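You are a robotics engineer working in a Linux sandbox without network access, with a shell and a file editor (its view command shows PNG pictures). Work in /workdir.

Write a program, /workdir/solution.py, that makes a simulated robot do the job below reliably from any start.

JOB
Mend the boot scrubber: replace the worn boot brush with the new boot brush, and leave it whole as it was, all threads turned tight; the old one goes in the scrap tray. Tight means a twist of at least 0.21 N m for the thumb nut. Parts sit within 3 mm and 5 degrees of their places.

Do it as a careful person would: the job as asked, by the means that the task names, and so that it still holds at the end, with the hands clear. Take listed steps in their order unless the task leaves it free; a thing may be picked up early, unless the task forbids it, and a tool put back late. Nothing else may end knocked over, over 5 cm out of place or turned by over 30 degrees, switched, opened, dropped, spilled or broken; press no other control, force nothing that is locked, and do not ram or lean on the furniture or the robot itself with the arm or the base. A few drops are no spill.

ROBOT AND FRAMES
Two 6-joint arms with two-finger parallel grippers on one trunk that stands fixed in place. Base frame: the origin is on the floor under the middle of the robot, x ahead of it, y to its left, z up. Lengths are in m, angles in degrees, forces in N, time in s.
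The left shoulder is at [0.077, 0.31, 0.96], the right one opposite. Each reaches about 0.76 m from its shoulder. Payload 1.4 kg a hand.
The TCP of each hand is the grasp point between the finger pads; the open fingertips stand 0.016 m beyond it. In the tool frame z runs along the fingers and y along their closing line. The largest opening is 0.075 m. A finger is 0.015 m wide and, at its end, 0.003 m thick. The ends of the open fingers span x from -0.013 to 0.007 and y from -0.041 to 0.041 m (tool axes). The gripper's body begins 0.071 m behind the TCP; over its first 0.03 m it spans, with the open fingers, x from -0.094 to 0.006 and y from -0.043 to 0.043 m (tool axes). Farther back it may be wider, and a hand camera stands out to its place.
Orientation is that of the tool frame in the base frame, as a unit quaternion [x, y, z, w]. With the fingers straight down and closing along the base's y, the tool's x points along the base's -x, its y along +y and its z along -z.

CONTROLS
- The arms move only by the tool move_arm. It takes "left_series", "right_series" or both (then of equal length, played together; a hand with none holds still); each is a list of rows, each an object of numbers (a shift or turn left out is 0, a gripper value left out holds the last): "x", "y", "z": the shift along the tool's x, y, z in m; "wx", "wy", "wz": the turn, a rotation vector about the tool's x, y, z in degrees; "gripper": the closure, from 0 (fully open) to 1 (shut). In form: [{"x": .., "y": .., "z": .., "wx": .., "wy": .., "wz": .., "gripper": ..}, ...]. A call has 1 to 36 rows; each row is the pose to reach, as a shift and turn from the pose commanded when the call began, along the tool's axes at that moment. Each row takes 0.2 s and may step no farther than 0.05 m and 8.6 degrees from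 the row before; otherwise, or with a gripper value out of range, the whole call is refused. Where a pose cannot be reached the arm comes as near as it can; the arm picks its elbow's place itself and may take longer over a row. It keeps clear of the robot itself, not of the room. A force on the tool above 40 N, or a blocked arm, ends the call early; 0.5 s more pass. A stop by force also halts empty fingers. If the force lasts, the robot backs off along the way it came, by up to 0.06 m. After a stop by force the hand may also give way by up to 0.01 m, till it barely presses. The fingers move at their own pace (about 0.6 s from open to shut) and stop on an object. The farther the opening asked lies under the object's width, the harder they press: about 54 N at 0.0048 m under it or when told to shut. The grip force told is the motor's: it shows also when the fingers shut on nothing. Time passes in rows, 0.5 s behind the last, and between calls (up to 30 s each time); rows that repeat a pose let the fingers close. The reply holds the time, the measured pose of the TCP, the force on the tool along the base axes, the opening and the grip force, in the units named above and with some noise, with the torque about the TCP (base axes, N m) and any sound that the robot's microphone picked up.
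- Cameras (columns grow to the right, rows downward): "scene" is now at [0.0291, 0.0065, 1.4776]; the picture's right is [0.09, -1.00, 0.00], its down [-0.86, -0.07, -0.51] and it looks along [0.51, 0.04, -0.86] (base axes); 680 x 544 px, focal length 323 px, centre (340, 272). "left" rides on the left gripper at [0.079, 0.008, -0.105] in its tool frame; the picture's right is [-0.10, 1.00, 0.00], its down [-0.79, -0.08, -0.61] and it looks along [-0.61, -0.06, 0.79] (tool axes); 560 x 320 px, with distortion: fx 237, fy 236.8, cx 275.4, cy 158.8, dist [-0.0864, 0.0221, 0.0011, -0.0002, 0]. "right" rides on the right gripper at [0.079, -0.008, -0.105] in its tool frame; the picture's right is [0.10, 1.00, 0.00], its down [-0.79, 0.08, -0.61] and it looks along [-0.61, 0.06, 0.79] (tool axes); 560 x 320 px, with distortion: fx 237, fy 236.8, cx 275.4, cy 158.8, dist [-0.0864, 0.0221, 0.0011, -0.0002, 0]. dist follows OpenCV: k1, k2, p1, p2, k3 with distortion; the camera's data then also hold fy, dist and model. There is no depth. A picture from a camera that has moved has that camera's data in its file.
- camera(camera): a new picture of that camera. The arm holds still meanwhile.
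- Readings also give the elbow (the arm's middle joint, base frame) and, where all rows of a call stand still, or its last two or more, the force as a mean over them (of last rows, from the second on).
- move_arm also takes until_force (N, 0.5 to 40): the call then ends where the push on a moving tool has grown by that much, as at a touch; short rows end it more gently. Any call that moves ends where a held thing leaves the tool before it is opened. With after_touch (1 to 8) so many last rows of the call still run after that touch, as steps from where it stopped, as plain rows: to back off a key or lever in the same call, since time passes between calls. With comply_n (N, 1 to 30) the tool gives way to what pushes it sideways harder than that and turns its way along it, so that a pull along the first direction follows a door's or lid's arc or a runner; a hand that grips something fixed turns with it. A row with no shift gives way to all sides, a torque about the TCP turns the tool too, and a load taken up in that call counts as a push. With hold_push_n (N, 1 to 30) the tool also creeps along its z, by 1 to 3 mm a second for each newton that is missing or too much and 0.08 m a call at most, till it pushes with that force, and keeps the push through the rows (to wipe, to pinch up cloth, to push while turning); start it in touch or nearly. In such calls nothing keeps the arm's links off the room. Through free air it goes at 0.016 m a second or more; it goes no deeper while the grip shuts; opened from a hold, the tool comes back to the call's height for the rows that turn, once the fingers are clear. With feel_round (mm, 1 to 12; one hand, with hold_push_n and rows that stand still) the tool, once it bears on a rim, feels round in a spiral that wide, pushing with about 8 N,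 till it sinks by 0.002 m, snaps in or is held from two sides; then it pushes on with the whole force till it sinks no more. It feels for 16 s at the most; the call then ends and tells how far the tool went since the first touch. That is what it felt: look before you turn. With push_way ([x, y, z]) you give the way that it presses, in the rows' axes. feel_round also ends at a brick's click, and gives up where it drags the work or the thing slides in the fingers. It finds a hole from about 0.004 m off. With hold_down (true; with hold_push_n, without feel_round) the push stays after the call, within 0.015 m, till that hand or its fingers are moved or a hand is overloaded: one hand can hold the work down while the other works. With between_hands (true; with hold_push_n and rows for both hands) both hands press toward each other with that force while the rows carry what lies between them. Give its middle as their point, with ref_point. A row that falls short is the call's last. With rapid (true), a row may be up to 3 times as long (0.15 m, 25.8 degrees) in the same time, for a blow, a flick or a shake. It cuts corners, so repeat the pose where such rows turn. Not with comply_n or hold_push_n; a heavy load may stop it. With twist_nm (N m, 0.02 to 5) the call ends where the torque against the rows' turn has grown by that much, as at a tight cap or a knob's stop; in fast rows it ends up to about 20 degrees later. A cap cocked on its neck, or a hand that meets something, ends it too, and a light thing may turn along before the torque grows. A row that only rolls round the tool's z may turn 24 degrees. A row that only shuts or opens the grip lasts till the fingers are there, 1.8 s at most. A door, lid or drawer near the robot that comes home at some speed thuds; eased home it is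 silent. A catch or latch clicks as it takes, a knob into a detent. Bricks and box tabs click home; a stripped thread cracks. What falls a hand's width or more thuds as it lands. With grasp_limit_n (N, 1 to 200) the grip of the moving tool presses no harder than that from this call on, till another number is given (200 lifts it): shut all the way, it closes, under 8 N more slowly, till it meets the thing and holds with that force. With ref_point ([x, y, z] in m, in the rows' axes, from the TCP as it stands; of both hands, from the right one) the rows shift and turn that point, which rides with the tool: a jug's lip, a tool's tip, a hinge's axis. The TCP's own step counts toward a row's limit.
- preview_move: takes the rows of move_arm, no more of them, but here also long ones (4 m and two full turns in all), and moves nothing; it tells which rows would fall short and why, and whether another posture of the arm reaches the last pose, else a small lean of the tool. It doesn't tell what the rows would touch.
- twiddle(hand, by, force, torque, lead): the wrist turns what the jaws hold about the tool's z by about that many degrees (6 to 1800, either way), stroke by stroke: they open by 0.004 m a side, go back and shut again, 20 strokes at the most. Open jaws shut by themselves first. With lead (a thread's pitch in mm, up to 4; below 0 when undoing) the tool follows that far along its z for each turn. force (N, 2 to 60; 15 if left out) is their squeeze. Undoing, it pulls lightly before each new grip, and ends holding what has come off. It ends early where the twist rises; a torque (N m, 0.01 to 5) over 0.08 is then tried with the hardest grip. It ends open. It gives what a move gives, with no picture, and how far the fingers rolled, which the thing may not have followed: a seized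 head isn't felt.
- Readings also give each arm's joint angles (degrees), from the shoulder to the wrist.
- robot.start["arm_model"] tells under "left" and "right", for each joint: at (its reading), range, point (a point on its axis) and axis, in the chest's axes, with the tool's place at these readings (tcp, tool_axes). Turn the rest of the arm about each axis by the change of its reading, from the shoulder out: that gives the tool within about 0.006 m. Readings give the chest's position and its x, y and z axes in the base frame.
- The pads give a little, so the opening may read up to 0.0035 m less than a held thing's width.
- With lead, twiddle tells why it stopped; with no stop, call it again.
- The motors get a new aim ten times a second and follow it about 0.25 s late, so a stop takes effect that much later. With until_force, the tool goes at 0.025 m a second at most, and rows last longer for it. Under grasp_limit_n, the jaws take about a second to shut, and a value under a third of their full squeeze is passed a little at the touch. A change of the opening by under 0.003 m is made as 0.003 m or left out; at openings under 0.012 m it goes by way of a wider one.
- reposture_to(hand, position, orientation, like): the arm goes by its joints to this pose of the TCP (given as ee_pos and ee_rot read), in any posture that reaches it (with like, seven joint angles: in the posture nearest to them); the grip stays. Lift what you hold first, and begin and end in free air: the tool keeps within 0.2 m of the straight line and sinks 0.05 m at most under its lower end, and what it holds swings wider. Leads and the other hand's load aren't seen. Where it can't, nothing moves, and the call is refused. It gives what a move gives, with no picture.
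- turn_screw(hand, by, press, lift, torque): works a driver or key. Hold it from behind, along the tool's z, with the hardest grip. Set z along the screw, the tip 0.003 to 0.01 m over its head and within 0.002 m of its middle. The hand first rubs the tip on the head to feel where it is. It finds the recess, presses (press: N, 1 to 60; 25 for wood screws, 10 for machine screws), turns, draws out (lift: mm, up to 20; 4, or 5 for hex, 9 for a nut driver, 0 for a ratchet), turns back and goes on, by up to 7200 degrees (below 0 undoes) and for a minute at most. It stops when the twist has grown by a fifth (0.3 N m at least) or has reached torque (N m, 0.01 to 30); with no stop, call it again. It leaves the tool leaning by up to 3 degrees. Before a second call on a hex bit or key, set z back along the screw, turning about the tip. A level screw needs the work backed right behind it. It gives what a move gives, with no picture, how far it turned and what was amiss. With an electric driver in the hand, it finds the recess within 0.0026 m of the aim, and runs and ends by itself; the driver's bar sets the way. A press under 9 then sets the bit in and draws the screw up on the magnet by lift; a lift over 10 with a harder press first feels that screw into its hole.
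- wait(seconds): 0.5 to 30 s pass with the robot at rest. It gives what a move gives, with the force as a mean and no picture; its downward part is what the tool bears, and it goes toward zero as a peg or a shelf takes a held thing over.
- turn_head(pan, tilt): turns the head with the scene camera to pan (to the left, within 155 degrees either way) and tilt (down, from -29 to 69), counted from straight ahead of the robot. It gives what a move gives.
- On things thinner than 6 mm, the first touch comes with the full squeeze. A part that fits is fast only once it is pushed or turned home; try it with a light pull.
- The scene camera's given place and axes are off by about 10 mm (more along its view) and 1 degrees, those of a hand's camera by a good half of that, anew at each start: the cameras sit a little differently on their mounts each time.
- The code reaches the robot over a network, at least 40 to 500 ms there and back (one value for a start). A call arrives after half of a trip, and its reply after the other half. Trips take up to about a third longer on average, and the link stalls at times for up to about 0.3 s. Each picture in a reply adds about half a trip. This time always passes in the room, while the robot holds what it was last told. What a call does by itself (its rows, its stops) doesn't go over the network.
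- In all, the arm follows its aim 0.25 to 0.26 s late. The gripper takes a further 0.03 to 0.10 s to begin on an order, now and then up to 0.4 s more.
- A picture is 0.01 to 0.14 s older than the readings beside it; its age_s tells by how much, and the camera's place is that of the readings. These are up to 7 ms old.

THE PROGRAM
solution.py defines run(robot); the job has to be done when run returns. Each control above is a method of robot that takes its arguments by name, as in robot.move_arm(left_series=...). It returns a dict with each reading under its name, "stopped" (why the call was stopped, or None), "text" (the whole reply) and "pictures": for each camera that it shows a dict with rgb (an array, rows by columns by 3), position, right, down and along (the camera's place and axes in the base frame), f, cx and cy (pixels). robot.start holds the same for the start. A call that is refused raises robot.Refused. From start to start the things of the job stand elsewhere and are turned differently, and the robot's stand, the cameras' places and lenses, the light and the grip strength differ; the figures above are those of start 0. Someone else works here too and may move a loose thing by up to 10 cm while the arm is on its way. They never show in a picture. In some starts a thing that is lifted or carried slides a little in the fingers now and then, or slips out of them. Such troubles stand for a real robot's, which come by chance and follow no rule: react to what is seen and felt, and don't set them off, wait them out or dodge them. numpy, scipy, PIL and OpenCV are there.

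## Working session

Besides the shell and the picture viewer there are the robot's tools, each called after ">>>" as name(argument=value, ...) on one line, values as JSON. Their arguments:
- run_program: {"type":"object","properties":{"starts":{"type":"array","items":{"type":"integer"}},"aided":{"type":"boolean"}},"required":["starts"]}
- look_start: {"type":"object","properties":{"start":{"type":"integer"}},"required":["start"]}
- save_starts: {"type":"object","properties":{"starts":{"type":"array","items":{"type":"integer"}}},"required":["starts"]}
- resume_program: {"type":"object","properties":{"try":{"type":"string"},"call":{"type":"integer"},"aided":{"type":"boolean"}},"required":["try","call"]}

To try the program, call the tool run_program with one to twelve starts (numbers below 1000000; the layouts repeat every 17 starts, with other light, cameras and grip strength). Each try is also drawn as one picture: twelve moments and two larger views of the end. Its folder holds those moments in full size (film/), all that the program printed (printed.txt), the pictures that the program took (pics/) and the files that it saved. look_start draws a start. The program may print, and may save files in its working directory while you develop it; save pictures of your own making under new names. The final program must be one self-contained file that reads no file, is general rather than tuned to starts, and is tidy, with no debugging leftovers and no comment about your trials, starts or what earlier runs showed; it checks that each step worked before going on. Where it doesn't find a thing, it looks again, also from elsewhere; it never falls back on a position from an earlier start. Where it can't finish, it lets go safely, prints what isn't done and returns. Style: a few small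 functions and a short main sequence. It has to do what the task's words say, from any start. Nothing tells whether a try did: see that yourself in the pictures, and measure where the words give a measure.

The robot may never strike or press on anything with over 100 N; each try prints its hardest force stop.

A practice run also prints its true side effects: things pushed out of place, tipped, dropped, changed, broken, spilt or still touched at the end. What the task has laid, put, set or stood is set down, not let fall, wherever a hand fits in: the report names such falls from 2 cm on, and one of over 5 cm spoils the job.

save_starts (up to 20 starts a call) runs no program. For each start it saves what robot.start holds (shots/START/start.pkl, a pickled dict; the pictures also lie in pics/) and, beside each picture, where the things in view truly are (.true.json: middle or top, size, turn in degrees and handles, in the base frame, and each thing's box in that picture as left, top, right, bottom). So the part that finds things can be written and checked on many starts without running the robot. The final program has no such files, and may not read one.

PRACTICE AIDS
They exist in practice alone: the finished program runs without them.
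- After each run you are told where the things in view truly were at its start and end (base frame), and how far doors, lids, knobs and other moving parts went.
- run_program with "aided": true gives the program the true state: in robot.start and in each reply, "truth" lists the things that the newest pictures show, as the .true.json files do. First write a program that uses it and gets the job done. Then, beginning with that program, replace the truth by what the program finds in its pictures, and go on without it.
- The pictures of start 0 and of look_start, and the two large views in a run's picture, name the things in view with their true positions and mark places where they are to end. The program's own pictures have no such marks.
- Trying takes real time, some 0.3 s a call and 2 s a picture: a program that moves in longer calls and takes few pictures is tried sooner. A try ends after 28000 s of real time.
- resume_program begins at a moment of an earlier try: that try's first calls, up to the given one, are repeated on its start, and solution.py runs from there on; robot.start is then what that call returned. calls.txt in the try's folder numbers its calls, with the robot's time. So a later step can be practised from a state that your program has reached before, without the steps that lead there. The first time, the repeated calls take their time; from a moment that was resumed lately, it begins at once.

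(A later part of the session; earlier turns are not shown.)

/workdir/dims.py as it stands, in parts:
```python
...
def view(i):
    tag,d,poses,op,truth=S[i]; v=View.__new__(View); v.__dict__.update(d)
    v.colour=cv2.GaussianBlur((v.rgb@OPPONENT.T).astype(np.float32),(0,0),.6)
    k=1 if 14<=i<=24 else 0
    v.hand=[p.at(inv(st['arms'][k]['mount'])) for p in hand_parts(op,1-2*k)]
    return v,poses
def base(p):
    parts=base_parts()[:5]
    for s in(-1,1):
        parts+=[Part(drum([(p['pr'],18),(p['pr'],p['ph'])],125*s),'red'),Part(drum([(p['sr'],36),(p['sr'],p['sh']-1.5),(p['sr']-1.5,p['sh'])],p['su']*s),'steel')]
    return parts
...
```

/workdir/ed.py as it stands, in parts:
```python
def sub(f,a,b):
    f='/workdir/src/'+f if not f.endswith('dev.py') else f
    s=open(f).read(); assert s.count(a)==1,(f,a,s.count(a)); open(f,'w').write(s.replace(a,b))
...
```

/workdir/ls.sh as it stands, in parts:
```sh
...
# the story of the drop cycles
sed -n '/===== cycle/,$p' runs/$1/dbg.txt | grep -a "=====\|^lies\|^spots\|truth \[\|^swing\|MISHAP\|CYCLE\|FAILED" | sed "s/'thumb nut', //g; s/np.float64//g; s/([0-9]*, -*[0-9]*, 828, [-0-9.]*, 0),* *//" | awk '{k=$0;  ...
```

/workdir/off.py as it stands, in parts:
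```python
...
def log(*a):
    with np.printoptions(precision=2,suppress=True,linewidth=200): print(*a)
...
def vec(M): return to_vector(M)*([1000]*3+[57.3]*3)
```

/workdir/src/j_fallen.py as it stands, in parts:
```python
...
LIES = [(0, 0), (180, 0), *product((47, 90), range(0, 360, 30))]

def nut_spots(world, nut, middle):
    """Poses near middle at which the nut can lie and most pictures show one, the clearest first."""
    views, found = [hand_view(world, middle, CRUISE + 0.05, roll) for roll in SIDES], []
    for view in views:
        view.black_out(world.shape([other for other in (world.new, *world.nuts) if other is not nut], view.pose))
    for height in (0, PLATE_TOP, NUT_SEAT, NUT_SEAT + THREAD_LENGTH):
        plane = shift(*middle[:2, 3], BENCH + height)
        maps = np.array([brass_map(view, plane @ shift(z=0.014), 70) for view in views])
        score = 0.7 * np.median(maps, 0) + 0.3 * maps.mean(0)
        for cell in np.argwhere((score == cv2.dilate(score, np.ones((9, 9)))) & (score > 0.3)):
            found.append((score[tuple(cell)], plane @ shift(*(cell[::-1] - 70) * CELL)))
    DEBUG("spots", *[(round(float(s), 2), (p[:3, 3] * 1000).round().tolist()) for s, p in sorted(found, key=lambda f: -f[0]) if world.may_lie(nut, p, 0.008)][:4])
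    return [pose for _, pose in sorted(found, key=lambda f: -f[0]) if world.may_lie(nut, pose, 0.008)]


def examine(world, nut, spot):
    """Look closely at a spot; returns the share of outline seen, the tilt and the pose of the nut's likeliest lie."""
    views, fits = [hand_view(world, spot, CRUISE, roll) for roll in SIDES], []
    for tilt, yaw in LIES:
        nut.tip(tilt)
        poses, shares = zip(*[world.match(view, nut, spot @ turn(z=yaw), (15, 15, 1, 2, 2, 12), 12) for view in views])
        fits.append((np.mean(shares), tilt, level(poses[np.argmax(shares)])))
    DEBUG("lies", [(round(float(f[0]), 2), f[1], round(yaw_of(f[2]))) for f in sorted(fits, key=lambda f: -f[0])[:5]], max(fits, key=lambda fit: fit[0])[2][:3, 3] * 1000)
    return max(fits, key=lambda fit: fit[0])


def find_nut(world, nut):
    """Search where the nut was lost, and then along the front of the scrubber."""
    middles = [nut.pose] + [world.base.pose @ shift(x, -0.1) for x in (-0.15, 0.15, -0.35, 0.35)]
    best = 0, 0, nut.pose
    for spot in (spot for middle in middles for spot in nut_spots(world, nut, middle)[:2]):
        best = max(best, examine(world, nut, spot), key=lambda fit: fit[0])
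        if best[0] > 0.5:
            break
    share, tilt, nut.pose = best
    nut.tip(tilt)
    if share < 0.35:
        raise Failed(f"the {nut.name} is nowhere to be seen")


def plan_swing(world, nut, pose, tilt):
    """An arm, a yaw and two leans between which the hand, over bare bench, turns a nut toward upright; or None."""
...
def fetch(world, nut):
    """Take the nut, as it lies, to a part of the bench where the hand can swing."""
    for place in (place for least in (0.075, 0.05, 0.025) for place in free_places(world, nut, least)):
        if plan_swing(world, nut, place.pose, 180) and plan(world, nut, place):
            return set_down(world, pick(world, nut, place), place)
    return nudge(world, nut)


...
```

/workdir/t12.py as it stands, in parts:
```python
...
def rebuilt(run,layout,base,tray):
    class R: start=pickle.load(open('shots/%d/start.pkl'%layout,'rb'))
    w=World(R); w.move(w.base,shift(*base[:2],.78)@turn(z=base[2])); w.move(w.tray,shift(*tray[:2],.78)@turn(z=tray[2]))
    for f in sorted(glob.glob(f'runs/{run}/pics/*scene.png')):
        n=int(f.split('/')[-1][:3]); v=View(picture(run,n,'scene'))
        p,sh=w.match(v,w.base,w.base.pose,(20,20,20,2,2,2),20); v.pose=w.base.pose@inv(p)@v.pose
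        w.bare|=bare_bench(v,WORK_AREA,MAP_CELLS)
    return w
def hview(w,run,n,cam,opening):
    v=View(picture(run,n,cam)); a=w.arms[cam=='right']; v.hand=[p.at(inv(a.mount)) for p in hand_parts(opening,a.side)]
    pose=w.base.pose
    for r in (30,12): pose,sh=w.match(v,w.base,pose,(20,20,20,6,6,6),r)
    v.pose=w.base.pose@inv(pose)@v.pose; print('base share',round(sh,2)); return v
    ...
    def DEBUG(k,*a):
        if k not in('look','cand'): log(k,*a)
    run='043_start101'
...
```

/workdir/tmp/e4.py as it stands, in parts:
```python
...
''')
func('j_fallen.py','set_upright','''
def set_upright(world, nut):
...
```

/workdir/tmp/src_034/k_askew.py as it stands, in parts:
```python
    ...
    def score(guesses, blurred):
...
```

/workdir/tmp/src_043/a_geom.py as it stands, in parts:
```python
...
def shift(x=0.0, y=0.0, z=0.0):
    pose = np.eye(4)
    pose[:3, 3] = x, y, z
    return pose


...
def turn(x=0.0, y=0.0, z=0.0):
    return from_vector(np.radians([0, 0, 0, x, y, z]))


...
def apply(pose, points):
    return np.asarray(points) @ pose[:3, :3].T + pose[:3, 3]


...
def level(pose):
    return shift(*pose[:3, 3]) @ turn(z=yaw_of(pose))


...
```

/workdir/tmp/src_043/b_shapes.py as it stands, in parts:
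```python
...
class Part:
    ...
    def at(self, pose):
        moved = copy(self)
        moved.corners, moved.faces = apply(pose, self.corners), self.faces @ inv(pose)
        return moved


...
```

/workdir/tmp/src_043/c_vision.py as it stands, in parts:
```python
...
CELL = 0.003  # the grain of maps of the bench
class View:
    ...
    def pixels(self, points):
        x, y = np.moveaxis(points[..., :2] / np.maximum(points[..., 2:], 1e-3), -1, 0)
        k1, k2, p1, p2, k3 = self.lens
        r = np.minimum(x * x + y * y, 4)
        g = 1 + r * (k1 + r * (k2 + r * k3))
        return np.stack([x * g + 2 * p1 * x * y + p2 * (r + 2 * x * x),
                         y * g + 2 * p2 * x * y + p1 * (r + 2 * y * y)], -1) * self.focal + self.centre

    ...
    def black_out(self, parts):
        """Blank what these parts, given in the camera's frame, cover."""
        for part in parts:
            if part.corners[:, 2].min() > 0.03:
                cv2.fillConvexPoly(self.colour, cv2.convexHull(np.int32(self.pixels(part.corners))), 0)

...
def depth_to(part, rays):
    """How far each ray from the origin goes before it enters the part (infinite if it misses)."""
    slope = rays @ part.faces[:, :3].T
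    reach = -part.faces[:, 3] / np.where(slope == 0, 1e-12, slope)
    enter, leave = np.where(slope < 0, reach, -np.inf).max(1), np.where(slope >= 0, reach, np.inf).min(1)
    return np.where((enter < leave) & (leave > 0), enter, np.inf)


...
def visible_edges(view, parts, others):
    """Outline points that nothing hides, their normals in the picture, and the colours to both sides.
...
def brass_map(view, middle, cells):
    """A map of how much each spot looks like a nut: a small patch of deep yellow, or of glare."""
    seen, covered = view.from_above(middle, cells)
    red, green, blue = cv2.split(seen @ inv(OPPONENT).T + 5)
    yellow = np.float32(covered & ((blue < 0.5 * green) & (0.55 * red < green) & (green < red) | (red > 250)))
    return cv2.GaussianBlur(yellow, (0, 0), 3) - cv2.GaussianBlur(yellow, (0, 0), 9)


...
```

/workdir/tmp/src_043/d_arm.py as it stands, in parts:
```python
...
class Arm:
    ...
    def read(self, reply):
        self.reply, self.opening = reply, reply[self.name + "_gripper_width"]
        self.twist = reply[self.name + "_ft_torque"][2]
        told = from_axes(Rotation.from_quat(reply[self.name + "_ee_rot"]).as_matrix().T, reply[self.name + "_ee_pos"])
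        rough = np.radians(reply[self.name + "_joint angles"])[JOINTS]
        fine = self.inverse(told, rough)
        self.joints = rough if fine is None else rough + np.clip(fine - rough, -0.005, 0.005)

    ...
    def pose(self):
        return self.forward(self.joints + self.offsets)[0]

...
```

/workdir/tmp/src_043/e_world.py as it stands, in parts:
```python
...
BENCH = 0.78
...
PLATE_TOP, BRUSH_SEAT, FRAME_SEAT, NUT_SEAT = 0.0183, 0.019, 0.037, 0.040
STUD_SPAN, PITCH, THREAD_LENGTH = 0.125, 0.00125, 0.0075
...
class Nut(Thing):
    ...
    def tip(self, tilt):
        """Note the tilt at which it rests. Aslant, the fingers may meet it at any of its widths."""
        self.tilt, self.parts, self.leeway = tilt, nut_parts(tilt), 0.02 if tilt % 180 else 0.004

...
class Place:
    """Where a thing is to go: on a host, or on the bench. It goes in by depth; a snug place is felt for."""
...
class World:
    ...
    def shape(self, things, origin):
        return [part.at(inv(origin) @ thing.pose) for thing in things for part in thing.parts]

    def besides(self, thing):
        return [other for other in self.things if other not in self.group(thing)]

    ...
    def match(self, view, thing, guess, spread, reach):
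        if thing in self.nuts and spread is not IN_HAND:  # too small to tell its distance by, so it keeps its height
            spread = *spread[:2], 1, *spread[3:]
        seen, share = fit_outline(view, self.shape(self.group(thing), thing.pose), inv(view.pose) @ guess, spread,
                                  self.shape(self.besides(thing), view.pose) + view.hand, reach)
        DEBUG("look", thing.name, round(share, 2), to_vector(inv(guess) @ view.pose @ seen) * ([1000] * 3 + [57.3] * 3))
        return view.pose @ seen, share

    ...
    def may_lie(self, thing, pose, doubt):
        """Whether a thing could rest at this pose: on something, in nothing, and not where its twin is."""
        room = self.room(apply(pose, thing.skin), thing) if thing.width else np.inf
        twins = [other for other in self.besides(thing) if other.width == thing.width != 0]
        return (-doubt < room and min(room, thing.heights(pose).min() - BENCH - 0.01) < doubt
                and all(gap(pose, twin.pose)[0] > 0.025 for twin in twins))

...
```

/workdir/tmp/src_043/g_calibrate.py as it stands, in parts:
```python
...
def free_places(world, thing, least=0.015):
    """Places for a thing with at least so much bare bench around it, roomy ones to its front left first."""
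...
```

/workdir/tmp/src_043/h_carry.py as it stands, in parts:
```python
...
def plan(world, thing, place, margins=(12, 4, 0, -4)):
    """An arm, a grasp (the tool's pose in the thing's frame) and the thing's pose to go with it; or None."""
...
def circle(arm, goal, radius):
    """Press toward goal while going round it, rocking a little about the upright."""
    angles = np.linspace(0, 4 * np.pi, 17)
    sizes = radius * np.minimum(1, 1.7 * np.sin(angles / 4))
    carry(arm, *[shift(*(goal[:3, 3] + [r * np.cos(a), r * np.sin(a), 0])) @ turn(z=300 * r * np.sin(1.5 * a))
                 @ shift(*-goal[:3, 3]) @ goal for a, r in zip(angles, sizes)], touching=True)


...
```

```bash
cd /workdir; sed -i "s/if k not in('look','cand'): log(k,\*a)/if k not in('look','cand','input','fit'): log(k,*a)/" t12.py; python t12.py 2>&1 | grep -v '^look' | cut -c1-200 | head -40; cat src/c_vision.py | sed -n '/^def likely_places/,$p'
```

```text
base share 0.75
base share 0.64
base share 0.69
spots (0.34, [385.0, -189.0, 798.0])
lies [(0.59, 90, -62), (0.55, 47, 121), (0.48, 47, 179), (0.47, 90, 159), (0.45, 90, -6)] [ 379.65 -193.31  798.27]
0.5876068376068376 90 [110.75  15.91  18.27   0.     0.    41.78]
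handy None
0.075 [324. 283.] True False
0.075 [387. 301.] True False
0.075 [324. 346.] True False
0.075 [387. 364.] True False
0.075 [333. 409.] True False
0.075 [396. 427.] True False
0.075 [324. 472.] True False
0.075 [387. 490.] True False
0.075 [333. 535.] True False
0.075 [ 324. -527.] True False
0.075 [ 387. -527.] False False
0.075 [387. 562.] True False
0.075 [333. 598.] True False
0.075 [387. 625.] False False
0.05 [297. 247.] True False
0.05 [360. 265.] True False
0.05 [297. 310.] True False
0.05 [423. 283.] False False
0.05 [360. 328.] True False
0.05 [297. 373.] True False
0.05 [423. 346.] False False
0.05 [360. 391.] True False
0.05 [306. 436.] True False
0.05 [423. 409.] True False
0.05 [369. 454.] True False
0.05 [306. 499.] True False
0.05 [ 297. -500.] True False
0.05 [423. 481.] True False
0.05 [ 360. -500.] False False
0.05 [369. 517.] True False
0.05 [ 423. -500.] False False
0.05 [306. 562.] True False
0.05 [ 324. -554.] True False
def likely_places(view, parts, middle, radius, count=6):
    """Level poses within radius of middle where the picture is most like the parts, the best first."""
    plan, height = plan_of(parts), np.mean([part.corners[:, 2].max() for part in parts])
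    contrast, found = np.sum((plan - plan.mean((0, 1))) ** 2), []
    for yaw in range(0, 180 if plan.shape[0] != plan.shape[1] else 1, 6):
        seen = view.from_above(middle @ turn(z=yaw) @ shift(z=height), int(radius / CELL) + max(plan.shape) // 2)[0]
        likeness, strength = (cv2.matchTemplate(seen, plan, way) for way in (cv2.TM_CCOEFF_NORMED, cv2.TM_CCOEFF))
        score = likeness * np.clip(strength / contrast / 0.25, 0, 1)
        for cell in np.argwhere((score == cv2.dilate(score, np.ones((9, 9)))) & (score > 0.2)):
            x, y = (cell - np.array(score.shape) // 2)[::-1] * CELL
            if np.hypot(x, y) < radius:
                found.append((score[tuple(cell)], middle @ turn(z=yaw) @ shift(x, y)))
    places = []
    for score, pose in sorted(found, key=lambda f: -f[0]):
        if len(places) < count and all(gap(pose, other)[0] > 0.025 for _, other in places):
            places.append((score, pose))
    return places


def brass_map(view, middle, cells):
    """A map of how much each spot looks like a nut: a small patch of deep yellow, or of glare."""
    seen, covered = view.from_above(middle, cells)
    red, green, blue = cv2.split(seen @ inv(OPPONENT).T + 5)
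    yellow = np.float32(covered & ((blue < 0.5 * green) & (0.55 * red < green) & (green < red) | (red > 250)))
    return cv2.GaussianBlur(yellow, (0, 0), 3) - cv2.GaussianBlur(yellow, (0, 0), 9)


def bare_bench(view, middle, cells):
    """A map of where the plain green bench top is seen."""
    seen, covered = view.from_above(middle, cells)
    rgb = seen @ inv(OPPONENT).T / np.percentile(view.rgb, 88, axis=(0, 1))
    tone = cv2.GaussianBlur(np.log(np.maximum(rgb, 0.01)), (0, 0), 1.5)
    green = covered & (tone @ [-0.5, 1, -0.5] > 0.06)
    rough = cv2.morphologyEx(tone.mean(2), cv2.MORPH_GRADIENT, np.ones((3, 3))) > 0.13
    bare = green & ~rough & (abs(tone - np.median(tone[green], 0)).max(2) < 0.4)
    return np.pad(cv2.medianBlur(np.uint8(bare), 5)[1:-1, 1:-1], 1)
```

```bash
cd /workdir; cat > t13.py <<'EOF'
from t12 import *
def DEBUG(k,*a): pass
examine.__globals__['DEBUG']=DEBUG
run='043_start101'
w=rebuilt(run,16,(.391,-.082,-104),(.368,-.345,-90))
w.worn.host=w.tray; w.worn.pose=shift(.365,-.346,.784); w.new.pose=w.base.pose@shift(z=BRUSH_SEAT); w.new.host=w.base
nut=w.nuts[1]; nut.host=None; nut.pose=shift(.367,-.186,.82)
print('truth local',vec(inv(w.base.pose)@shift(.367,-.186,.832))[:3])
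for ns in ((479,481,483),(487,489,491),(608,610,612),(615,617,619)):
    try: V=[hview(w,run,n,'right',.049) for n in ns]
    except FileNotFoundError: continue
    for v in V: v.black_out(w.shape([w.new,w.nuts[0]],v.pose))
    for h in (0,PLATE_TOP,NUT_SEAT,NUT_SEAT+THREAD_LENGTH):
        plane=shift(.367,-.186,BENCH+h); maps=np.array([brass_map(v,plane@shift(z=.014),15) for v in V]); score=.7*np.median(maps,0)+.3*maps.mean(0)
        c=np.array(np.unravel_index(score.argmax(),score.shape)); spot=plane@shift(*(c[::-1]-15)*CELL)
        fits=[]
        for tilt,yaw in LIES:
            nut.tip(tilt); poses,shares=zip(*[w.match(v,nut,spot@turn(z=yaw),(15,15,1,2,2,12),12) for v in V])
            fits.append((round(np.mean(shares),2),tilt,round(1000*np.std([p[:2,3] for p in poses],0).sum(),1),vec(inv(w.base.pose)@poses[np.argmax(shares)])[[0,1,5]].round()))
        log(h,round(score.max(),2),maps[:,c[0],c[1]],vec(inv(w.base.pose)@spot)[:2],w.may_lie(nut,spot,.008),sorted(fits,key=lambda f:-f[0])[:2])
EOF
python t13.py 2>&1 | grep -v '^look' | sed 's/np.float64//g;s/array//g' | cut -c1-220
```

```text
truth local [106.71688103   1.87277971  52.        ]
base share 0.81
base share 0.65
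base share 0.71
0 0.44 [ 0.49 -0.02  0.5 ] [116.18   1.14] False [((0.0), 0, (0.0), ([116.,   1., 104.])), ((0.0), 180, (0.0), ([116.,   1., 104.]))]
0.0183 0.43 [0.46 0.1  0.52] [115.44  -8.32] True [((0.66), 90, (6.7), ([ 122.,   -7., -105.])), ((0.64), 90, (8.5), ([120.,  -6., 108.]))]
0.04 0.38 [0.4 0.1 0.5] [117.62 -17.05] True [((0.72), 90, (1.1), ([117., -22., -69.])), ((0.49), 90, (4.2), ([117., -22., -64.]))]
0.0475 0.36 [0.39 0.02 0.48] [115.43 -20.69] True [((0.56), 90, (5.7), ([115., -26., -66.])), ((0.43), 90, (4.0), ([116., -26., -62.]))]
base share 0.62
base share 0.76
base share 0.7
0 0.3 [-0.01  0.33  0.36] [111.09   9.15] False [((0.0), 0, (0.0), ([111.,   9., 104.])), ((0.0), 180, (0.0), ([111.,   9., 104.]))]
0.0183 0.4 [0.04 0.48 0.44] [113.99  -2.5 ] True [((0.51), 90, (5.8), ([ 125.,   -1., -141.])), ((0.48), 90, (4.6), ([115.,  -4., 134.]))]
0.04 0.32 [0.08 0.46 0.33] [124.17 -18.51] True [((0.61), 90, (0.9), ([117., -21., -68.])), ((0.47), 90, (1.0), ([117., -22., -62.]))]
0.0475 0.3 [0.02 0.35 0.32] [125.62 -24.33] True [((0.49), 90, (6.0), ([116., -27., -64.])), ((0.4), 90, (7.6), ([115., -30., -57.]))]
base share 0.75
base share 0.64
base share 0.69
0 0.27 [0.  0.3 0.3] [103.1  28.8] False [((0.0), 0, (0.0), ([103.,  29., 104.])), ((0.0), 180, (0.0), ([103.,  29., 104.]))]
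0.0183 0.32 [0.   0.53 0.34] [106.    17.15] True [((0.56), 90, (5.0), ([111.,  16.,  41.])), ((0.55), 47, (6.0), ([ 113.,   17., -135.]))]
0.04 0.27 [0.   0.48 0.28] [115.45   4.05] True [((0.31), 0, (4.2), ([108.,   4., 108.])), ((0.27), 47, (5.3), ([107.,   3., 141.]))]
0.0475 0.25 [0.   0.35 0.26] [116.9   -1.77] True [((0.32), 180, (6.2), ([108.,   1., 113.])), ((0.28), 47, (5.3), ([107.,  -1., 164.]))]
```

```bash
cd /workdir; sed -i 's/for ns in .*/LIES=[(0,0),(180,0),*product((25,47,68,90,115,135,155),range(0,360,30))]\nfor ns in ((505,507,509),(511,513,515),(615,617,619)):/; s/\[:2\])$/[:3])/' t13.py; time python t13.py 2>&1 | grep -v '^look' | sed 's/np.float64//g;s/array//g' | cut -c1-260; cd runs/043_start101/pics; python - <<'EOF'
import cv2,numpy as np
o=[]
for n,(x,y) in ((615,(270,140)),(617,(262,148)),(619,(278,150))):
    im=cv2.imread(f'{n}_right.png')[y-50:y+50,x-60:x+60]; o.append(cv2.resize(im,None,fx=4,fy=4,interpolation=cv2.INTER_CUBIC))
cv2.imwrite('/workdir/tmp/m.png',np.hstack(o))
EOF
```

```text
truth local [106.71688103   1.87277971  52.        ]
base share 0.85
base share 0.67
base share 0.75
0 0.46 [0.51 0.   0.51] [109.64  27.34] False [((0.0), 0, (0.0), ([110.,  27., 104.])), ((0.0), 180, (0.0), ([110.,  27., 104.])), ((0.0), 25, (0.0), ([110.,  27., 104.]))]
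0.0183 0.5 [0.55 0.   0.58] [109.64  14.97] True [((0.69), 68, (4.6), ([ 109.,   11., -144.])), ((0.6), 25, (3.4), ([111.,  17., -76.])), ((0.57), 25, (3.6), ([ 108.,   12., -107.]))]
0.04 0.47 [0.51 0.   0.58] [109.63   2.6 ] True [((0.48), 25, (1.3), ([106.,   3., 134.])), ((0.43), 25, (1.4), ([105.,   3., 114.])), ((0.41), 68, (3.6), ([107.,   2., 174.]))]
0.0475 0.47 [0.51 0.   0.57] [107.44  -1.04] True [((0.46), 25, (4.6), ([104.,  -3., 130.])), ((0.44), 25, (4.2), ([104.,  -2., 108.])), ((0.42), 47, (5.1), ([104.,  -3., 140.]))]
base share 0.73
base share 0.74
base share 0.63
0 0.25 [0.28 0.   0.29] [103.1  28.8] False [((0.03), 115, (0.7), ([ 102.,   28., -136.])), ((0.0), 0, (0.0), ([103.,  29., 104.])), ((0.0), 180, (0.0), ([103.,  29., 104.]))]
0.0183 0.33 [0.34 0.   0.53] [106.    17.15] True [((0.64), 68, (7.5), ([115.,  16., 170.])), ((0.5), 47, (6.5), ([ 114.,   18., -106.])), ((0.45), 68, (8.5), ([112.,  24., 105.]))]
0.04 0.29 [0.3  0.   0.48] [115.45   4.05] True [((0.38), 25, (4.9), ([107.,   3., 137.])), ((0.33), 25, (5.3), ([106.,   3., 118.])), ((0.32), 25, (4.9), ([107.,   3., 166.]))]
0.0475 0.25 [0.26 0.   0.36] [116.9   -1.77] True [((0.35), 25, (6.4), ([103.,  -3., 130.])), ((0.33), 25, (5.7), ([105.,  -3., 145.])), ((0.32), 155, (6.0), ([106.,  -1., -30.]))]
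base share 0.74
base share 0.64
base share 0.69
0 0.27 [0.  0.3 0.3] [103.1  28.8] False [((0.0), 0, (0.0), ([103.,  29., 104.])), ((0.0), 180, (0.0), ([103.,  29., 104.])), ((0.0), 25, (0.0), ([103.,  29., 104.]))]
0.0183 0.32 [0.   0.53 0.34] [106.    17.15] True [((0.58), 25, (5.4), ([ 114.,   18., -105.])), ((0.58), 68, (4.9), ([ 114.,   16., -140.])), ((0.56), 90, (4.9), ([111.,  16.,  42.]))]
0.04 0.27 [0.   0.48 0.28] [115.45   4.05] True [((0.4), 25, (4.8), ([106.,   3., 136.])), ((0.32), 25, (4.6), ([109.,   5., 109.])), ((0.31), 0, (4.2), ([108.,   4., 108.]))]
0.0475 0.25 [0.   0.35 0.27] [116.9   -1.77] True [((0.35), 25, (6.2), ([104.,  -3., 129.])), ((0.34), 180, (6.1), ([108.,   1., 113.])), ((0.34), 25, (6.4), ([104.,  -2., 113.]))]
real	1m44.738s
user	1m42.320s
sys	0m0.174s
```

View /workdir/tmp/m.png

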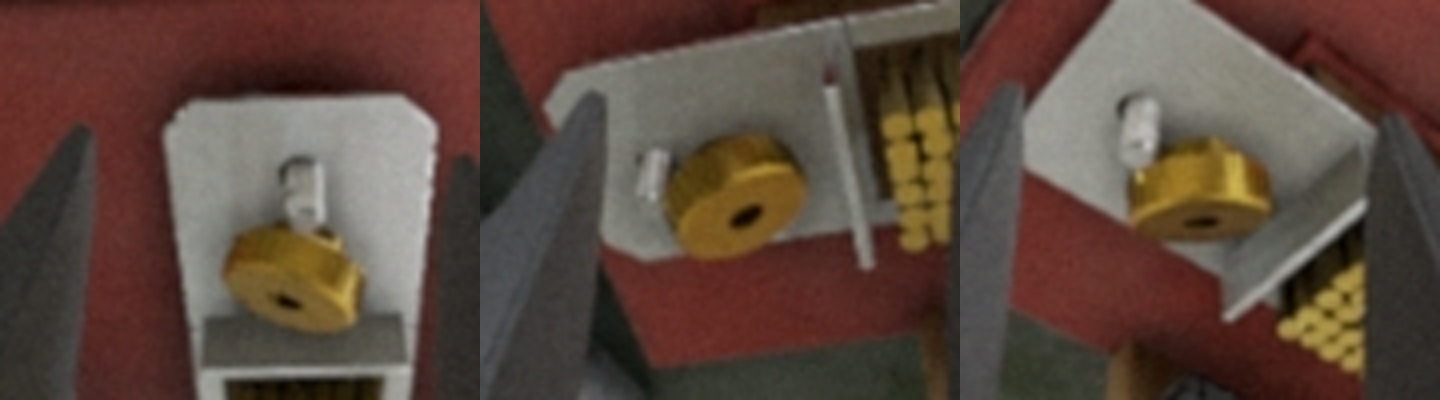

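```bash
cd /workdir; sed -n '1,/^def plan_of/p' src/c_vision.py
```

```text
# ---------------------------------------------------------------- fitting shapes to pictures

CELL = 0.003  # the grain of maps of the bench


class View:
    """A picture with its lens and the camera's pose."""

    def __init__(self, picture):
        self.rgb, self.hand = picture["rgb"], []
        self.pose = from_axes([picture[k] for k in ("right", "down", "along")], picture["position"])
        self.focal = np.array([picture["f"], picture.get("fy", picture["f"])])
        self.centre = np.array([picture["cx"], picture["cy"]])
        self.lens = np.array(picture.get("dist", np.zeros(5)), float)
        self.colour = cv2.GaussianBlur((self.rgb @ OPPONENT.T).astype(np.float32), (0, 0), 0.6)

    def pixels(self, points):
        x, y = np.moveaxis(points[..., :2] / np.maximum(points[..., 2:], 1e-3), -1, 0)
        k1, k2, p1, p2, k3 = self.lens
        r = np.minimum(x * x + y * y, 4)
        g = 1 + r * (k1 + r * (k2 + r * k3))
        return np.stack([x * g + 2 * p1 * x * y + p2 * (r + 2 * x * x),
                         y * g + 2 * p2 * x * y + p1 * (r + 2 * y * y)], -1) * self.focal + self.centre

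    def shows(self, points, margin=4):
        uv = self.pixels(points)
        return ((uv > margin) & (uv < np.array(self.rgb.shape[1::-1]) - margin - 1)).all(-1) & (points[..., 2] > 0.02)

    def sample(self, uv):
        return cv2.remap(self.colour, uv.astype(np.float32), None, cv2.INTER_LINEAR, borderMode=cv2.BORDER_REPLICATE)

    def black_out(self, parts):
        """Blank what these parts, given in the camera's frame, cover."""
        for part in parts:
            if part.corners[:, 2].min() > 0.03:
                cv2.fillConvexPoly(self.colour, cv2.convexHull(np.int32(self.pixels(part.corners))), 0)

    def from_above(self, middle, cells):
        """The picture as a map of the plane through middle, so many cells to each side; and what it covers."""
        x, y = np.mgrid[-cells:cells + 1, -cells:cells + 1][::-1] * CELL
        points = apply(inv(self.pose) @ middle, np.stack([x, y, 0 * x], -1))
        return self.sample(self.pixels(points)), self.shows(points)


def depth_to(part, rays):
    """How far each ray from the origin goes before it enters the part (infinite if it misses)."""
    slope = rays @ part.faces[:, :3].T
    reach = -part.faces[:, 3] / np.where(slope == 0, 1e-12, slope)
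    enter, leave = np.where(slope < 0, reach, -np.inf).max(1), np.where(slope >= 0, reach, np.inf).min(1)
    return np.where((enter < leave) & (leave > 0), enter, np.inf)


def outline(part, step):
    """Points on the part's outline as seen from the origin, step radians apart, with outward normals."""
    points, towards = part.corners, -part.faces[np.argmax(part.faces[:, 3]), :3]
    if not part.sharp or (points @ towards).min() <= 0:
        return np.zeros((0, 6))
    flat = points @ np.linalg.svd([towards])[2][1:].T / (points @ towards)[:, None]
    start = points[cv2.convexHull((flat * 1000).astype(np.float32), returnPoints=False)[:, 0]]
    end = np.roll(start, -1, axis=0)
    normals = np.cross(start, end)
    length = norm(normals, axis=1) / norm(start, axis=1) / norm(end, axis=1)
    ends = np.cumsum(length)
    at = np.arange(step / 2, ends[-1], step)
    k = np.searchsorted(ends, at)
    t = ((ends[k] - at) / length[k])[:, None]
    normals = normals[k] / norm(normals[k], axis=1, keepdims=True)
    return np.c_[start[k] * t + end[k] * (1 - t), -normals * np.sign(normals @ points.mean(0))[:, None]]


def visible_edges(view, parts, others):
    """Outline points that nothing hides, their normals in the picture, and the colours to both sides.

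    Where nothing known lies behind a point, it may be the dark bench or something pale."""
    pixel, scene = 1 / view.focal[0], parts + others
    rims = [outline(part, 3 * pixel) for part in parts]
    owner, rims = np.repeat(np.arange(len(parts)), [len(r) for r in rims]), np.vstack(rims)
    seen = view.shows(rims[:, :3])
    points, outward, owner = rims[seen, :3], rims[seen, 3:], owner[seen]
    rays = points / norm(points, axis=1, keepdims=True)
    inside, outside = (np.array([depth_to(part, rays + s * 1.5 * pixel * outward) for part in scene]) for s in (-1, 1))
    colours = np.array([part.colour for part in scene])
    backed = np.isfinite(outside.min(0))[:, None]
    behind = np.array([np.where(backed, colours[outside.argmin(0)], OPPONENT @ COLOURS[c]) for c in ("bench", "pale")])
    keep = ((inside.argmin(0) == owner) & np.isfinite(inside.min(0)) & (outside.min(0) > norm(points, axis=1) - 0.004)
            & (norm(colours[owner] - behind, axis=2).max(0) > 20))
    uv = view.pixels(points)
    normal = (view.pixels(points + 1e-4 * np.cross(outward, rays)) - uv)[:, ::-1] * [1, -1]
    normal *= np.sign(((view.pixels(points + 1e-4 * outward) - uv) * normal).sum(1, keepdims=True))
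    return points[keep], normal[keep] / norm(normal[keep], axis=1, keepdims=True), colours[owner[keep]], behind[:, keep]


def match_edges(view, uv, normal, front, behind, reach):
    """Search along each normal for the expected colour step, in light or shade: where it is, and how clear."""
    along = np.arange(-reach - 1, reach + 1.01, 0.5)
    lines = uv[:, None] + along[:, None] * normal[:, None]
    colour = np.mean([view.sample(lines + side * normal[:, None, ::-1] * [1, -1]) for side in (-1.5, 0, 1.5)], 0)
    step = (front - behind)[:, :, None]
    size = np.maximum(norm(step, axis=3, keepdims=True), 20)
    light = np.clip((colour[:, :-4] + colour[:, 4:])[..., 2] / (front + behind)[..., 2:], 0.4, 1.3)
    change = (colour[:, :-4] - colour[:, 4:]) / size
    like = (change * step / size).sum(3)
    unlike = np.sqrt(np.maximum((change ** 2).sum(3) - like ** 2, 0))
    left, middle, right, along = like[..., :-2], like[..., 1:-1], like[..., 2:], along[3:-3]
    score = np.minimum((like - unlike / 2) / light, 0.35)[..., 1:-1] * (1 - 0.4 * (along / reach) ** 2)
    score = np.where((middle >= left) & (middle > right), score, -1)
    best = score.max(2).argmax(0), np.arange(len(uv)), score.max(0).argmax(1)
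    fine = (left - right)[best] / np.minimum((left + right - 2 * middle)[best], -1e-6) / 4
    offset = along[best[2]] + np.clip(fine, -0.5, 0.5)
    return uv + offset[:, None] * normal, np.clip((score[best] - 0.06) / 0.15, 0, 1)


def fit_outline(view, parts, guess, spread, others=(), reach=12):
    """Pose of the parts in the camera's frame, near guess, and the share of their outline that was found.

    spread is the doubt about guess, in mm and degrees along the parts' own axes."""
    DEBUG("input", view, parts, guess, spread, others, reach)
    prior = np.diag(np.r_[np.array(spread[:3]) / 1000, np.radians(spread[3:])] ** -2.0)
    pose, nudges = guess, [from_vector(e) for e in np.eye(6) * 1e-5]
    for reach in np.r_[np.geomspace(reach, 4, 3 + int(reach / 5)), 4]:
        points, normal, front, behind = visible_edges(view, [part.at(pose) for part in parts], list(others))
        if len(points) < 10:
            return guess, 0.0
        found, clear = match_edges(view, view.pixels(points), normal, front, behind, reach)
        local, blur = apply(inv(pose), points), np.maximum(0.6, 0.0004 * view.focal[0] / points[:, 2])

        def misses(at):
            return ((view.pixels(apply(at, local)) - found) * normal).sum(1)

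        for scale in np.maximum(blur, reach / np.array([[2], [4], [6], [8]])):
            miss = misses(pose)
            slope = np.array([misses(pose @ nudge) - miss for nudge in nudges]) * 1e5
            weighted = slope * clear / (scale ** 2 + miss ** 2) / 4
            pull = weighted @ miss + prior @ to_vector(inv(guess) @ pose)
            pose = pose @ from_vector(-np.linalg.solve(weighted @ slope.T + prior, pull))
    DEBUG("fit", view, view.pixels(apply(pose, local)), (clear > 0.2) & (abs(misses(pose)) < 2 * blur))
    return pose, np.mean((clear > 0.2) & (abs(misses(pose)) < 2 * blur))


def plan_of(parts):
```

```bash
cd /workdir; python - <<'EOF'
s=open('t13.py').read()
s=s.replace("    for v in V: v.black_out(w.shape([w.new,w.nuts[0]],v.pose))\n","    import copy as cp; B=cp.deepcopy(V)\n    for v in B: v.black_out(w.shape([w.new,w.nuts[0]],v.pose))\n").replace("15) for v in V])","15) for v in B])")
s=s.replace("LIES=[(0,0),(180,0),*product((25,47,68,90,115,135,155),range(0,360,30))]\n","").replace("(505,507,509),(511,513,515)","(487,489,491),(511,513,515)").replace("for h in (0,PLATE_TOP,","for h in (PLATE_TOP,")
s+='''
nut.tip(47); o=[]
for v in V:
    best=max((w.match(v,nut,w.base.pose@shift(.1067,.002,.04)@turn(z=y),(15,15,1,2,2,12),12) for y in range(0,360,30)),key=lambda f:f[1]); log(best[1],vec(inv(w.base.pose)@best[0]))
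    pts,nr,fr,be=visible_edges(v,w.shape([nut],v.pose@inv(best[0]@inv(nut.pose))) if 0 else [p.at(inv(v.pose)@best[0]) for p in nut.parts],w.shape(w.besides(nut),v.pose)+v.hand)
    uv=v.pixels(pts); c=uv.mean(0).astype(int); im=cv2.resize(v.rgb[c[1]-40:c[1]+40,c[0]-50:c[0]+50,::-1],None,fx=5,fy=5,interpolation=cv2.INTER_CUBIC)
    for p in uv: cv2.circle(im,tuple(((p-c+[50,40]+.5)*5).astype(int)),2,(255,0,0),-1)
    o.append(im)
cv2.imwrite('tmp/m.png',np.hstack(o))
'''
open('t13.py','w').write(s)
EOF
python t13.py 2>&1 | grep -v '^look' | sed 's/np.float64//g;s/array//g' | cut -c1-260
```

```text
truth local [106.71688103   1.87277971  52.        ]
base share 0.6
base share 0.75
base share 0.7
0.0183 0.4 [0.04 0.48 0.44] [113.99  -2.5 ] True [((0.72), 90, (13.0), ([104.,  -4., 109.])), ((0.62), 90, (6.5), ([104.,  -5., 127.])), ((0.6), 90, (7.6), ([104.,  -4., -71.]))]
0.04 0.32 [0.08 0.46 0.34] [124.17 -18.51] True [((0.81), 90, (0.8), ([117., -21., -68.])), ((0.67), 90, (0.5), ([117., -22., -62.])), ((0.56), 0, (5.3), ([115., -19., 104.]))]
0.0475 0.3 [0.02 0.35 0.32] [125.62 -24.33] True [((0.58), 90, (5.6), ([123., -27., -83.])), ((0.53), 0, (2.1), ([120., -25., 101.])), ((0.49), 90, (6.6), ([115., -30., -57.]))]
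base share 0.72
base share 0.74
base share 0.64
0.0183 0.33 [0.34 0.   0.53] [106.    17.15] True [((0.85), 47, (12.2), ([  96.,    5., -106.])), ((0.84), 47, (12.4), ([114.,  18., -75.])), ((0.78), 47, (7.5), ([107.,  12.,  15.]))]
0.04 0.3 [0.31 0.   0.48] [115.45   4.05] True [((0.58), 180, (3.2), ([106.,   5., 105.])), ((0.54), 47, (1.4), ([108.,   2., 111.])), ((0.52), 47, (0.9), ([106.,   3., 139.]))]
0.0475 0.25 [0.26 0.   0.36] [116.9   -1.77] True [((0.5), 47, (5.7), ([111.,   4., 135.])), ((0.47), 180, (9.1), ([106.,   2., 105.])), ((0.46), 90, (7.1), ([106.,  -4., -74.]))]
base share 0.75
base share 0.64
base share 0.69
0.0183 0.32 [0.   0.53 0.34] [106.    17.15] True [((0.78), 47, (12.1), ([  96.,    5., -107.])), ((0.75), 47, (12.8), ([ 95.,   4., -79.])), ((0.74), 47, (6.5), ([99.,  9., 15.]))]
0.04 0.27 [0.   0.48 0.28] [115.45   4.05] True [((0.51), 47, (2.7), ([106.,   3., 140.])), ((0.5), 180, (3.9), ([109.,   7., 103.])), ((0.48), 90, (3.4), ([107.,   1., -76.]))]
0.0475 0.25 [0.   0.35 0.26] [116.9   -1.77] True [((0.51), 180, (2.6), ([106.,   2., 108.])), ((0.46), 47, (4.1), ([106.,  -2., 160.])), ((0.44), 47, (6.4), ([105.,  -2., 138.]))]
0.5588235294117647 [105.41   2.39  39.91   0.84  -0.43 121.1 ]
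0.625 [106.34   3.34  39.86   1.3   -0.28 148.95]
0.4594594594594595 [106.71   2.67  39.99   1.32  -0.23 146.57]
```

View /workdir/tmp/m.png

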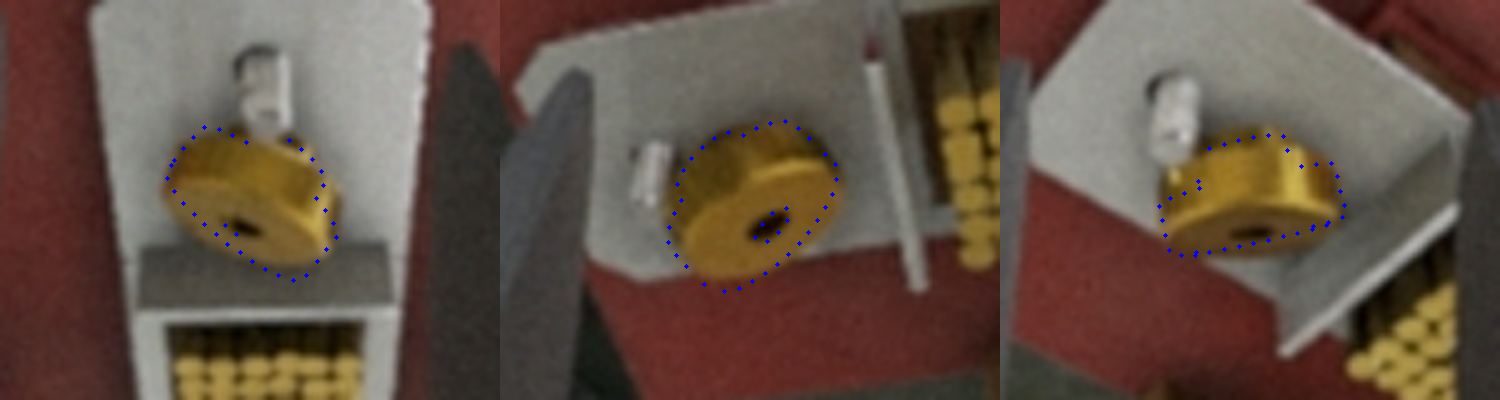

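```bash
cd /workdir; python - <<'EOF'
from ed import *
sub('j_fallen.py','''def nut_spots(world, nut, middle):''','''def is_hidden(world, nut, spot, view):
    top = apply(inv(view.pose) @ spot, [[0, 0, 0.018]])
    return any(depth_to(part, top)[0] < 1 for part in world.shape(world.besides(nut), view.pose))


def nut_spots(world, nut, middle):''')
sub('j_fallen.py','''    return [pose for _, pose in sorted(found, key=lambda f: -f[0]) if world.may_lie(nut, pose, 0.008)]''',
'''    return [spot for _, spot in sorted(found, key=lambda f: -f[0])
            if world.may_lie(nut, spot, 0.008) and sum(is_hidden(world, nut, spot, view) for view in views) < 2]''')
sub('j_fallen.py','''        fits.append((np.mean(shares), tilt, level(poses[np.argmax(shares)])))''','''        scatter = np.std([pose[:2, 3] for pose in poses], 0).sum()
        fits.append((np.mean(shares) - 20 * scatter, tilt, level(poses[np.argmax(shares)])))''')
sub('j_fallen.py','''returns the share of outline seen, the tilt and the pose of the nut's likeliest lie."""''','''returns how well the views agree on the nut's likeliest lie, its tilt and its pose."""''')
sub('j_fallen.py','''        if best[0] > 0.5:
            break
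    share, tilt, nut.pose = best
    nut.tip(tilt)
    if share < 0.35:''','''        if best[0] > 0.48:
            break
    score, tilt, nut.pose = best
    nut.tip(tilt)
    if score < 0.3:''')
EOF
cat > t14.py <<'EOF'
from t12 import *
import itertools,copy as cp
def DEBUG(k,*a):
    if k not in('look','cand','input','fit'): log(k,*a)
G=examine.__globals__; G['DEBUG']=DEBUG
run='043_start101'
w=rebuilt(run,16,(.391,-.082,-104),(.368,-.345,-90))
w.worn.host=w.tray; w.worn.pose=shift(.365,-.346,.784); w.new.pose=w.base.pose@shift(z=BRUSH_SEAT); w.new.host=w.base
nut=w.nuts[1]; nut.host=None
for ns in ((479,481,483,487,489,491),(505,507,509,511,513,515)):
    nut.pose=shift(.367,-.186,.82); nut.tip(0)
    V=[hview(w,run,n,'right',.049) for n in ns]; it=itertools.cycle(V); G['hand_view']=lambda *a: cp.deepcopy(next(it))
    find_nut(w,nut); log('found',nut.tilt,vec(inv(w.base.pose)@nut.pose))
    log('handy',bool(plan(w,nut,Place(None,nut.pose),(4,0,-4))))
    for place in (place for least in (0.075, 0.05, 0.025) for place in free_places(w, nut, least)):
        if plan_swing(w, nut, place.pose, 180) and plan(w, nut, place): log(place.pose[:3,3]); break
EOF
python t14.py 2>&1 | grep -v '^look\|^base' | cut -c1-200
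```

```text
spots (0.44, [355.0, -192.0, 798.0]) (0.4, [346.0, -192.0, 820.0]) (0.39, [343.0, -189.0, 828.0])
lies [(0.81, 90, -172), (0.67, 90, -166), (0.52, 90, -2), (0.52, 90, 174), (0.51, 47, -175)] [ 341.84 -190.45  819.61]
found 90 [117.13 -21.47  39.61   0.     0.   -67.54]
plan right nut right 5 0 -33.116008789676755 -33.116008789676755
handy True
plan right nut left 30 0 8.696779546732984 -57.439084954467475
[0.32 0.28 0.78]
spots (0.51, [379.0, -189.0, 798.0]) (0.47, [367.0, -189.0, 820.0]) (0.47, [364.0, -186.0, 828.0])
lies [(0.54, 180, 1), (0.5, 47, 35), (0.5, 47, 7), (0.43, 0, 1), (0.42, 47, 149)] [ 369.88 -185.76  819.96]
found 180 [105.79   4.61  39.96   0.     0.   104.68]
plan right nut right 0 0 -119.94898321950103 -119.94898321950103
handy True
plan right nut left 35 0 -42.286405515724994 -57.5264003420493
[0.32 0.28 0.78]
```

```bash
cd /workdir; for s in 97 102 103; do ls runs/043_start$s/pics | grep png | sort -n | sed 's/.png//;s/_left/l/;s/_right/r/;s/_scene/S/' | tr '\n' ' '; echo; echo; done; ls runs/043_start102; head -c 600 runs/043_start102/calls.txt
```

```text
000l 000r 000S 003l 008r 013S 017l 019l 022l 024l 026l 032r 034r 037r 039r 041r 048S 051S 053r 057S 061l 063l 130l 139l 141l 144l 146l 148l 150l 152l 156l 158l 165l 168l 171l 182l 186r 188r 249r 251r 257r 267r 272S 275l 277l 287l 289l 293l 302l 306r 308r 315r 317r 321r 338r 342l 344l 351l 353l 358l 361l 372l 375l 377l 383l 392l 394l 396l 398l 401l 403l 416l 418l 420l 422l 425l 427l 434l 442l 444l 446l 448l 452l 454l 460l 462l 474l 476l 478l 482l 484l 489l 491l 495l 497l 524l 529l 549l 552l 554l 560l 563l 565l 567l 583l 586l 588l 653r 655r 662r 664r 668r 671r 684r 687r 689r 

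000l 000r 000S 004l 008r 013S 017l 019l 022l 024l 026l 032r 034r 037r 039r 041r 048S 051S 053r 057S 061l 063l 128l 131l 134l 145l 149r 152r 209r 211r 214r 224r 228S 231l 233l 243l 245l 248l 258l 261r 263r 272r 275r 278r 293r 298l 300l 306l 309l 312l 314l 329l 332l 334l 339l 349r 352l 354l 356l 359l 361l 374r 377l 379l 381l 385l 387l 399r 402l 404l 407l 410l 412l 417l 419l 422l 424l 444l 447l 449l 454l 457l 459l 463l 474l 477l 479l 543r 546r 551r 553r 555r 558r 572r 575r 577r 

000l 000r 000S 003l 008r 013S 017l 019l 022l 024l 027l 032r 034r 037r 039r 041r 048S 051S 053r 057S 061l 063l 131l 133l 137l 147l 152r 154r 213r 215r 218r 229r 233S 236r 238r 248r 250r 253r 262r 266r 268r 274r 276r 280r 295r 300l 302l 307l 309l 312l 317l 332l 337r 339r 355l 359r 361r 363r 367S 370r 372r 378r 380r 383r 394r 397r 399r 405r 415l 418r 420r 422r 426r 428r 433r 435r 447r 449r 451r 455r 457r 463r 465r 467r 469r 487r 490l 492l 494l 496l 500l 502l 507l 509l 513l 515l 529l 532l 535l 543l 545l 547l 549l 564l 568l 570l 633r 635r 643r 645r 647r 650r 667r 669r 681r 684r 686r 

calls.txt
film
film.png
pics
printed.txt
solution.py
1 2.9 s move_arm
2 5.4 s move_arm
3 5.6 s camera
4 8.8 s move_arm
5 11.3 s move_arm
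6 11.5 s camera
7 15.0 s move_arm
8 17.6 s move_arm
9 18.9 s turn_head
10 19.1 s camera
11 22.7 s move_arm
12 26.3 s move_arm
13 26.5 s camera
14 29.9 s move_arm
15 30.1 s camera
16 32.5 s move_arm
17 32.6 s camera
18 34.4 s move_arm
19 34.6 s camera
20 36.7 s move_arm
21 36.9 s camera
22 38.9 s move_arm
23 42.7 s move_arm
24 46.1 s move_arm
25 46.3 s camera
26 50.1 s move_arm
27 50.3 s camera
28 53.3 s move_arm
29 53.5 s camera
30 55.5 s move_arm
31 55.7 s camera
32 58.0 s move_arm
33 58.2 s camera
34 61.0 s m
```

```bash
cd /workdir; python - <<'EOF'
from ed import *
sub('j_fallen.py','''    for place in (place for least in (0.075, 0.05, 0.025) for place in free_places(world, nut, least)):
        if plan_swing(world, nut, place.pose, 180) and plan(world, nut, place):
''','''    places = [place for least in (0.075, 0.05, 0.025) for place in free_places(world, nut, least)]
    for margin, place in product((4, -4), places):
        if plan_swing(world, nut, place.pose, 180) and plan(world, nut, place, [margin]):
''')
EOF
cd runs/043_start102/pics; python /workdir/mont.py /workdir/tmp/m.png 4 0.75 332_left.png 334_left.png 339_left.png 352_left.png 359_left.png 361_left.png 377_left.png 385_left.png 387_left.png 402_left.png 410_left.png 412_left.png 417_left.png 419_left.png 422_left.png 424_left.png; sed -n '333,347p;360,372p;386,397p' ../calls.txt | tr '\n' ';' | sed 's/ s move_arm//g'
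```

```text
333 570.5;334 570.6 s camera;335 573.0;336 573.2 s camera;337 574.8;338 575.0 s camera;339 579.5;340 582.0;341 582.2 s camera;342 584.5;343 584.7 s camera;344 586.8;345 588.1;346 589.7;347 591.4;360 612.0 s camera;361 613.6;362 613.8 s camera;363 618.2;364 620.8;365 621.0 s camera;366 623.3;367 623.5 s camera;368 625.6;369 626.9;370 628.5;371 631.7;372 631.9 s camera;386 651.9;387 653.0;388 654.3;389 655.6;390 656.9;391 658.2;392 659.5;393 663.6;394 664.5;395 665.6;396 667.1;397 668.2;
```

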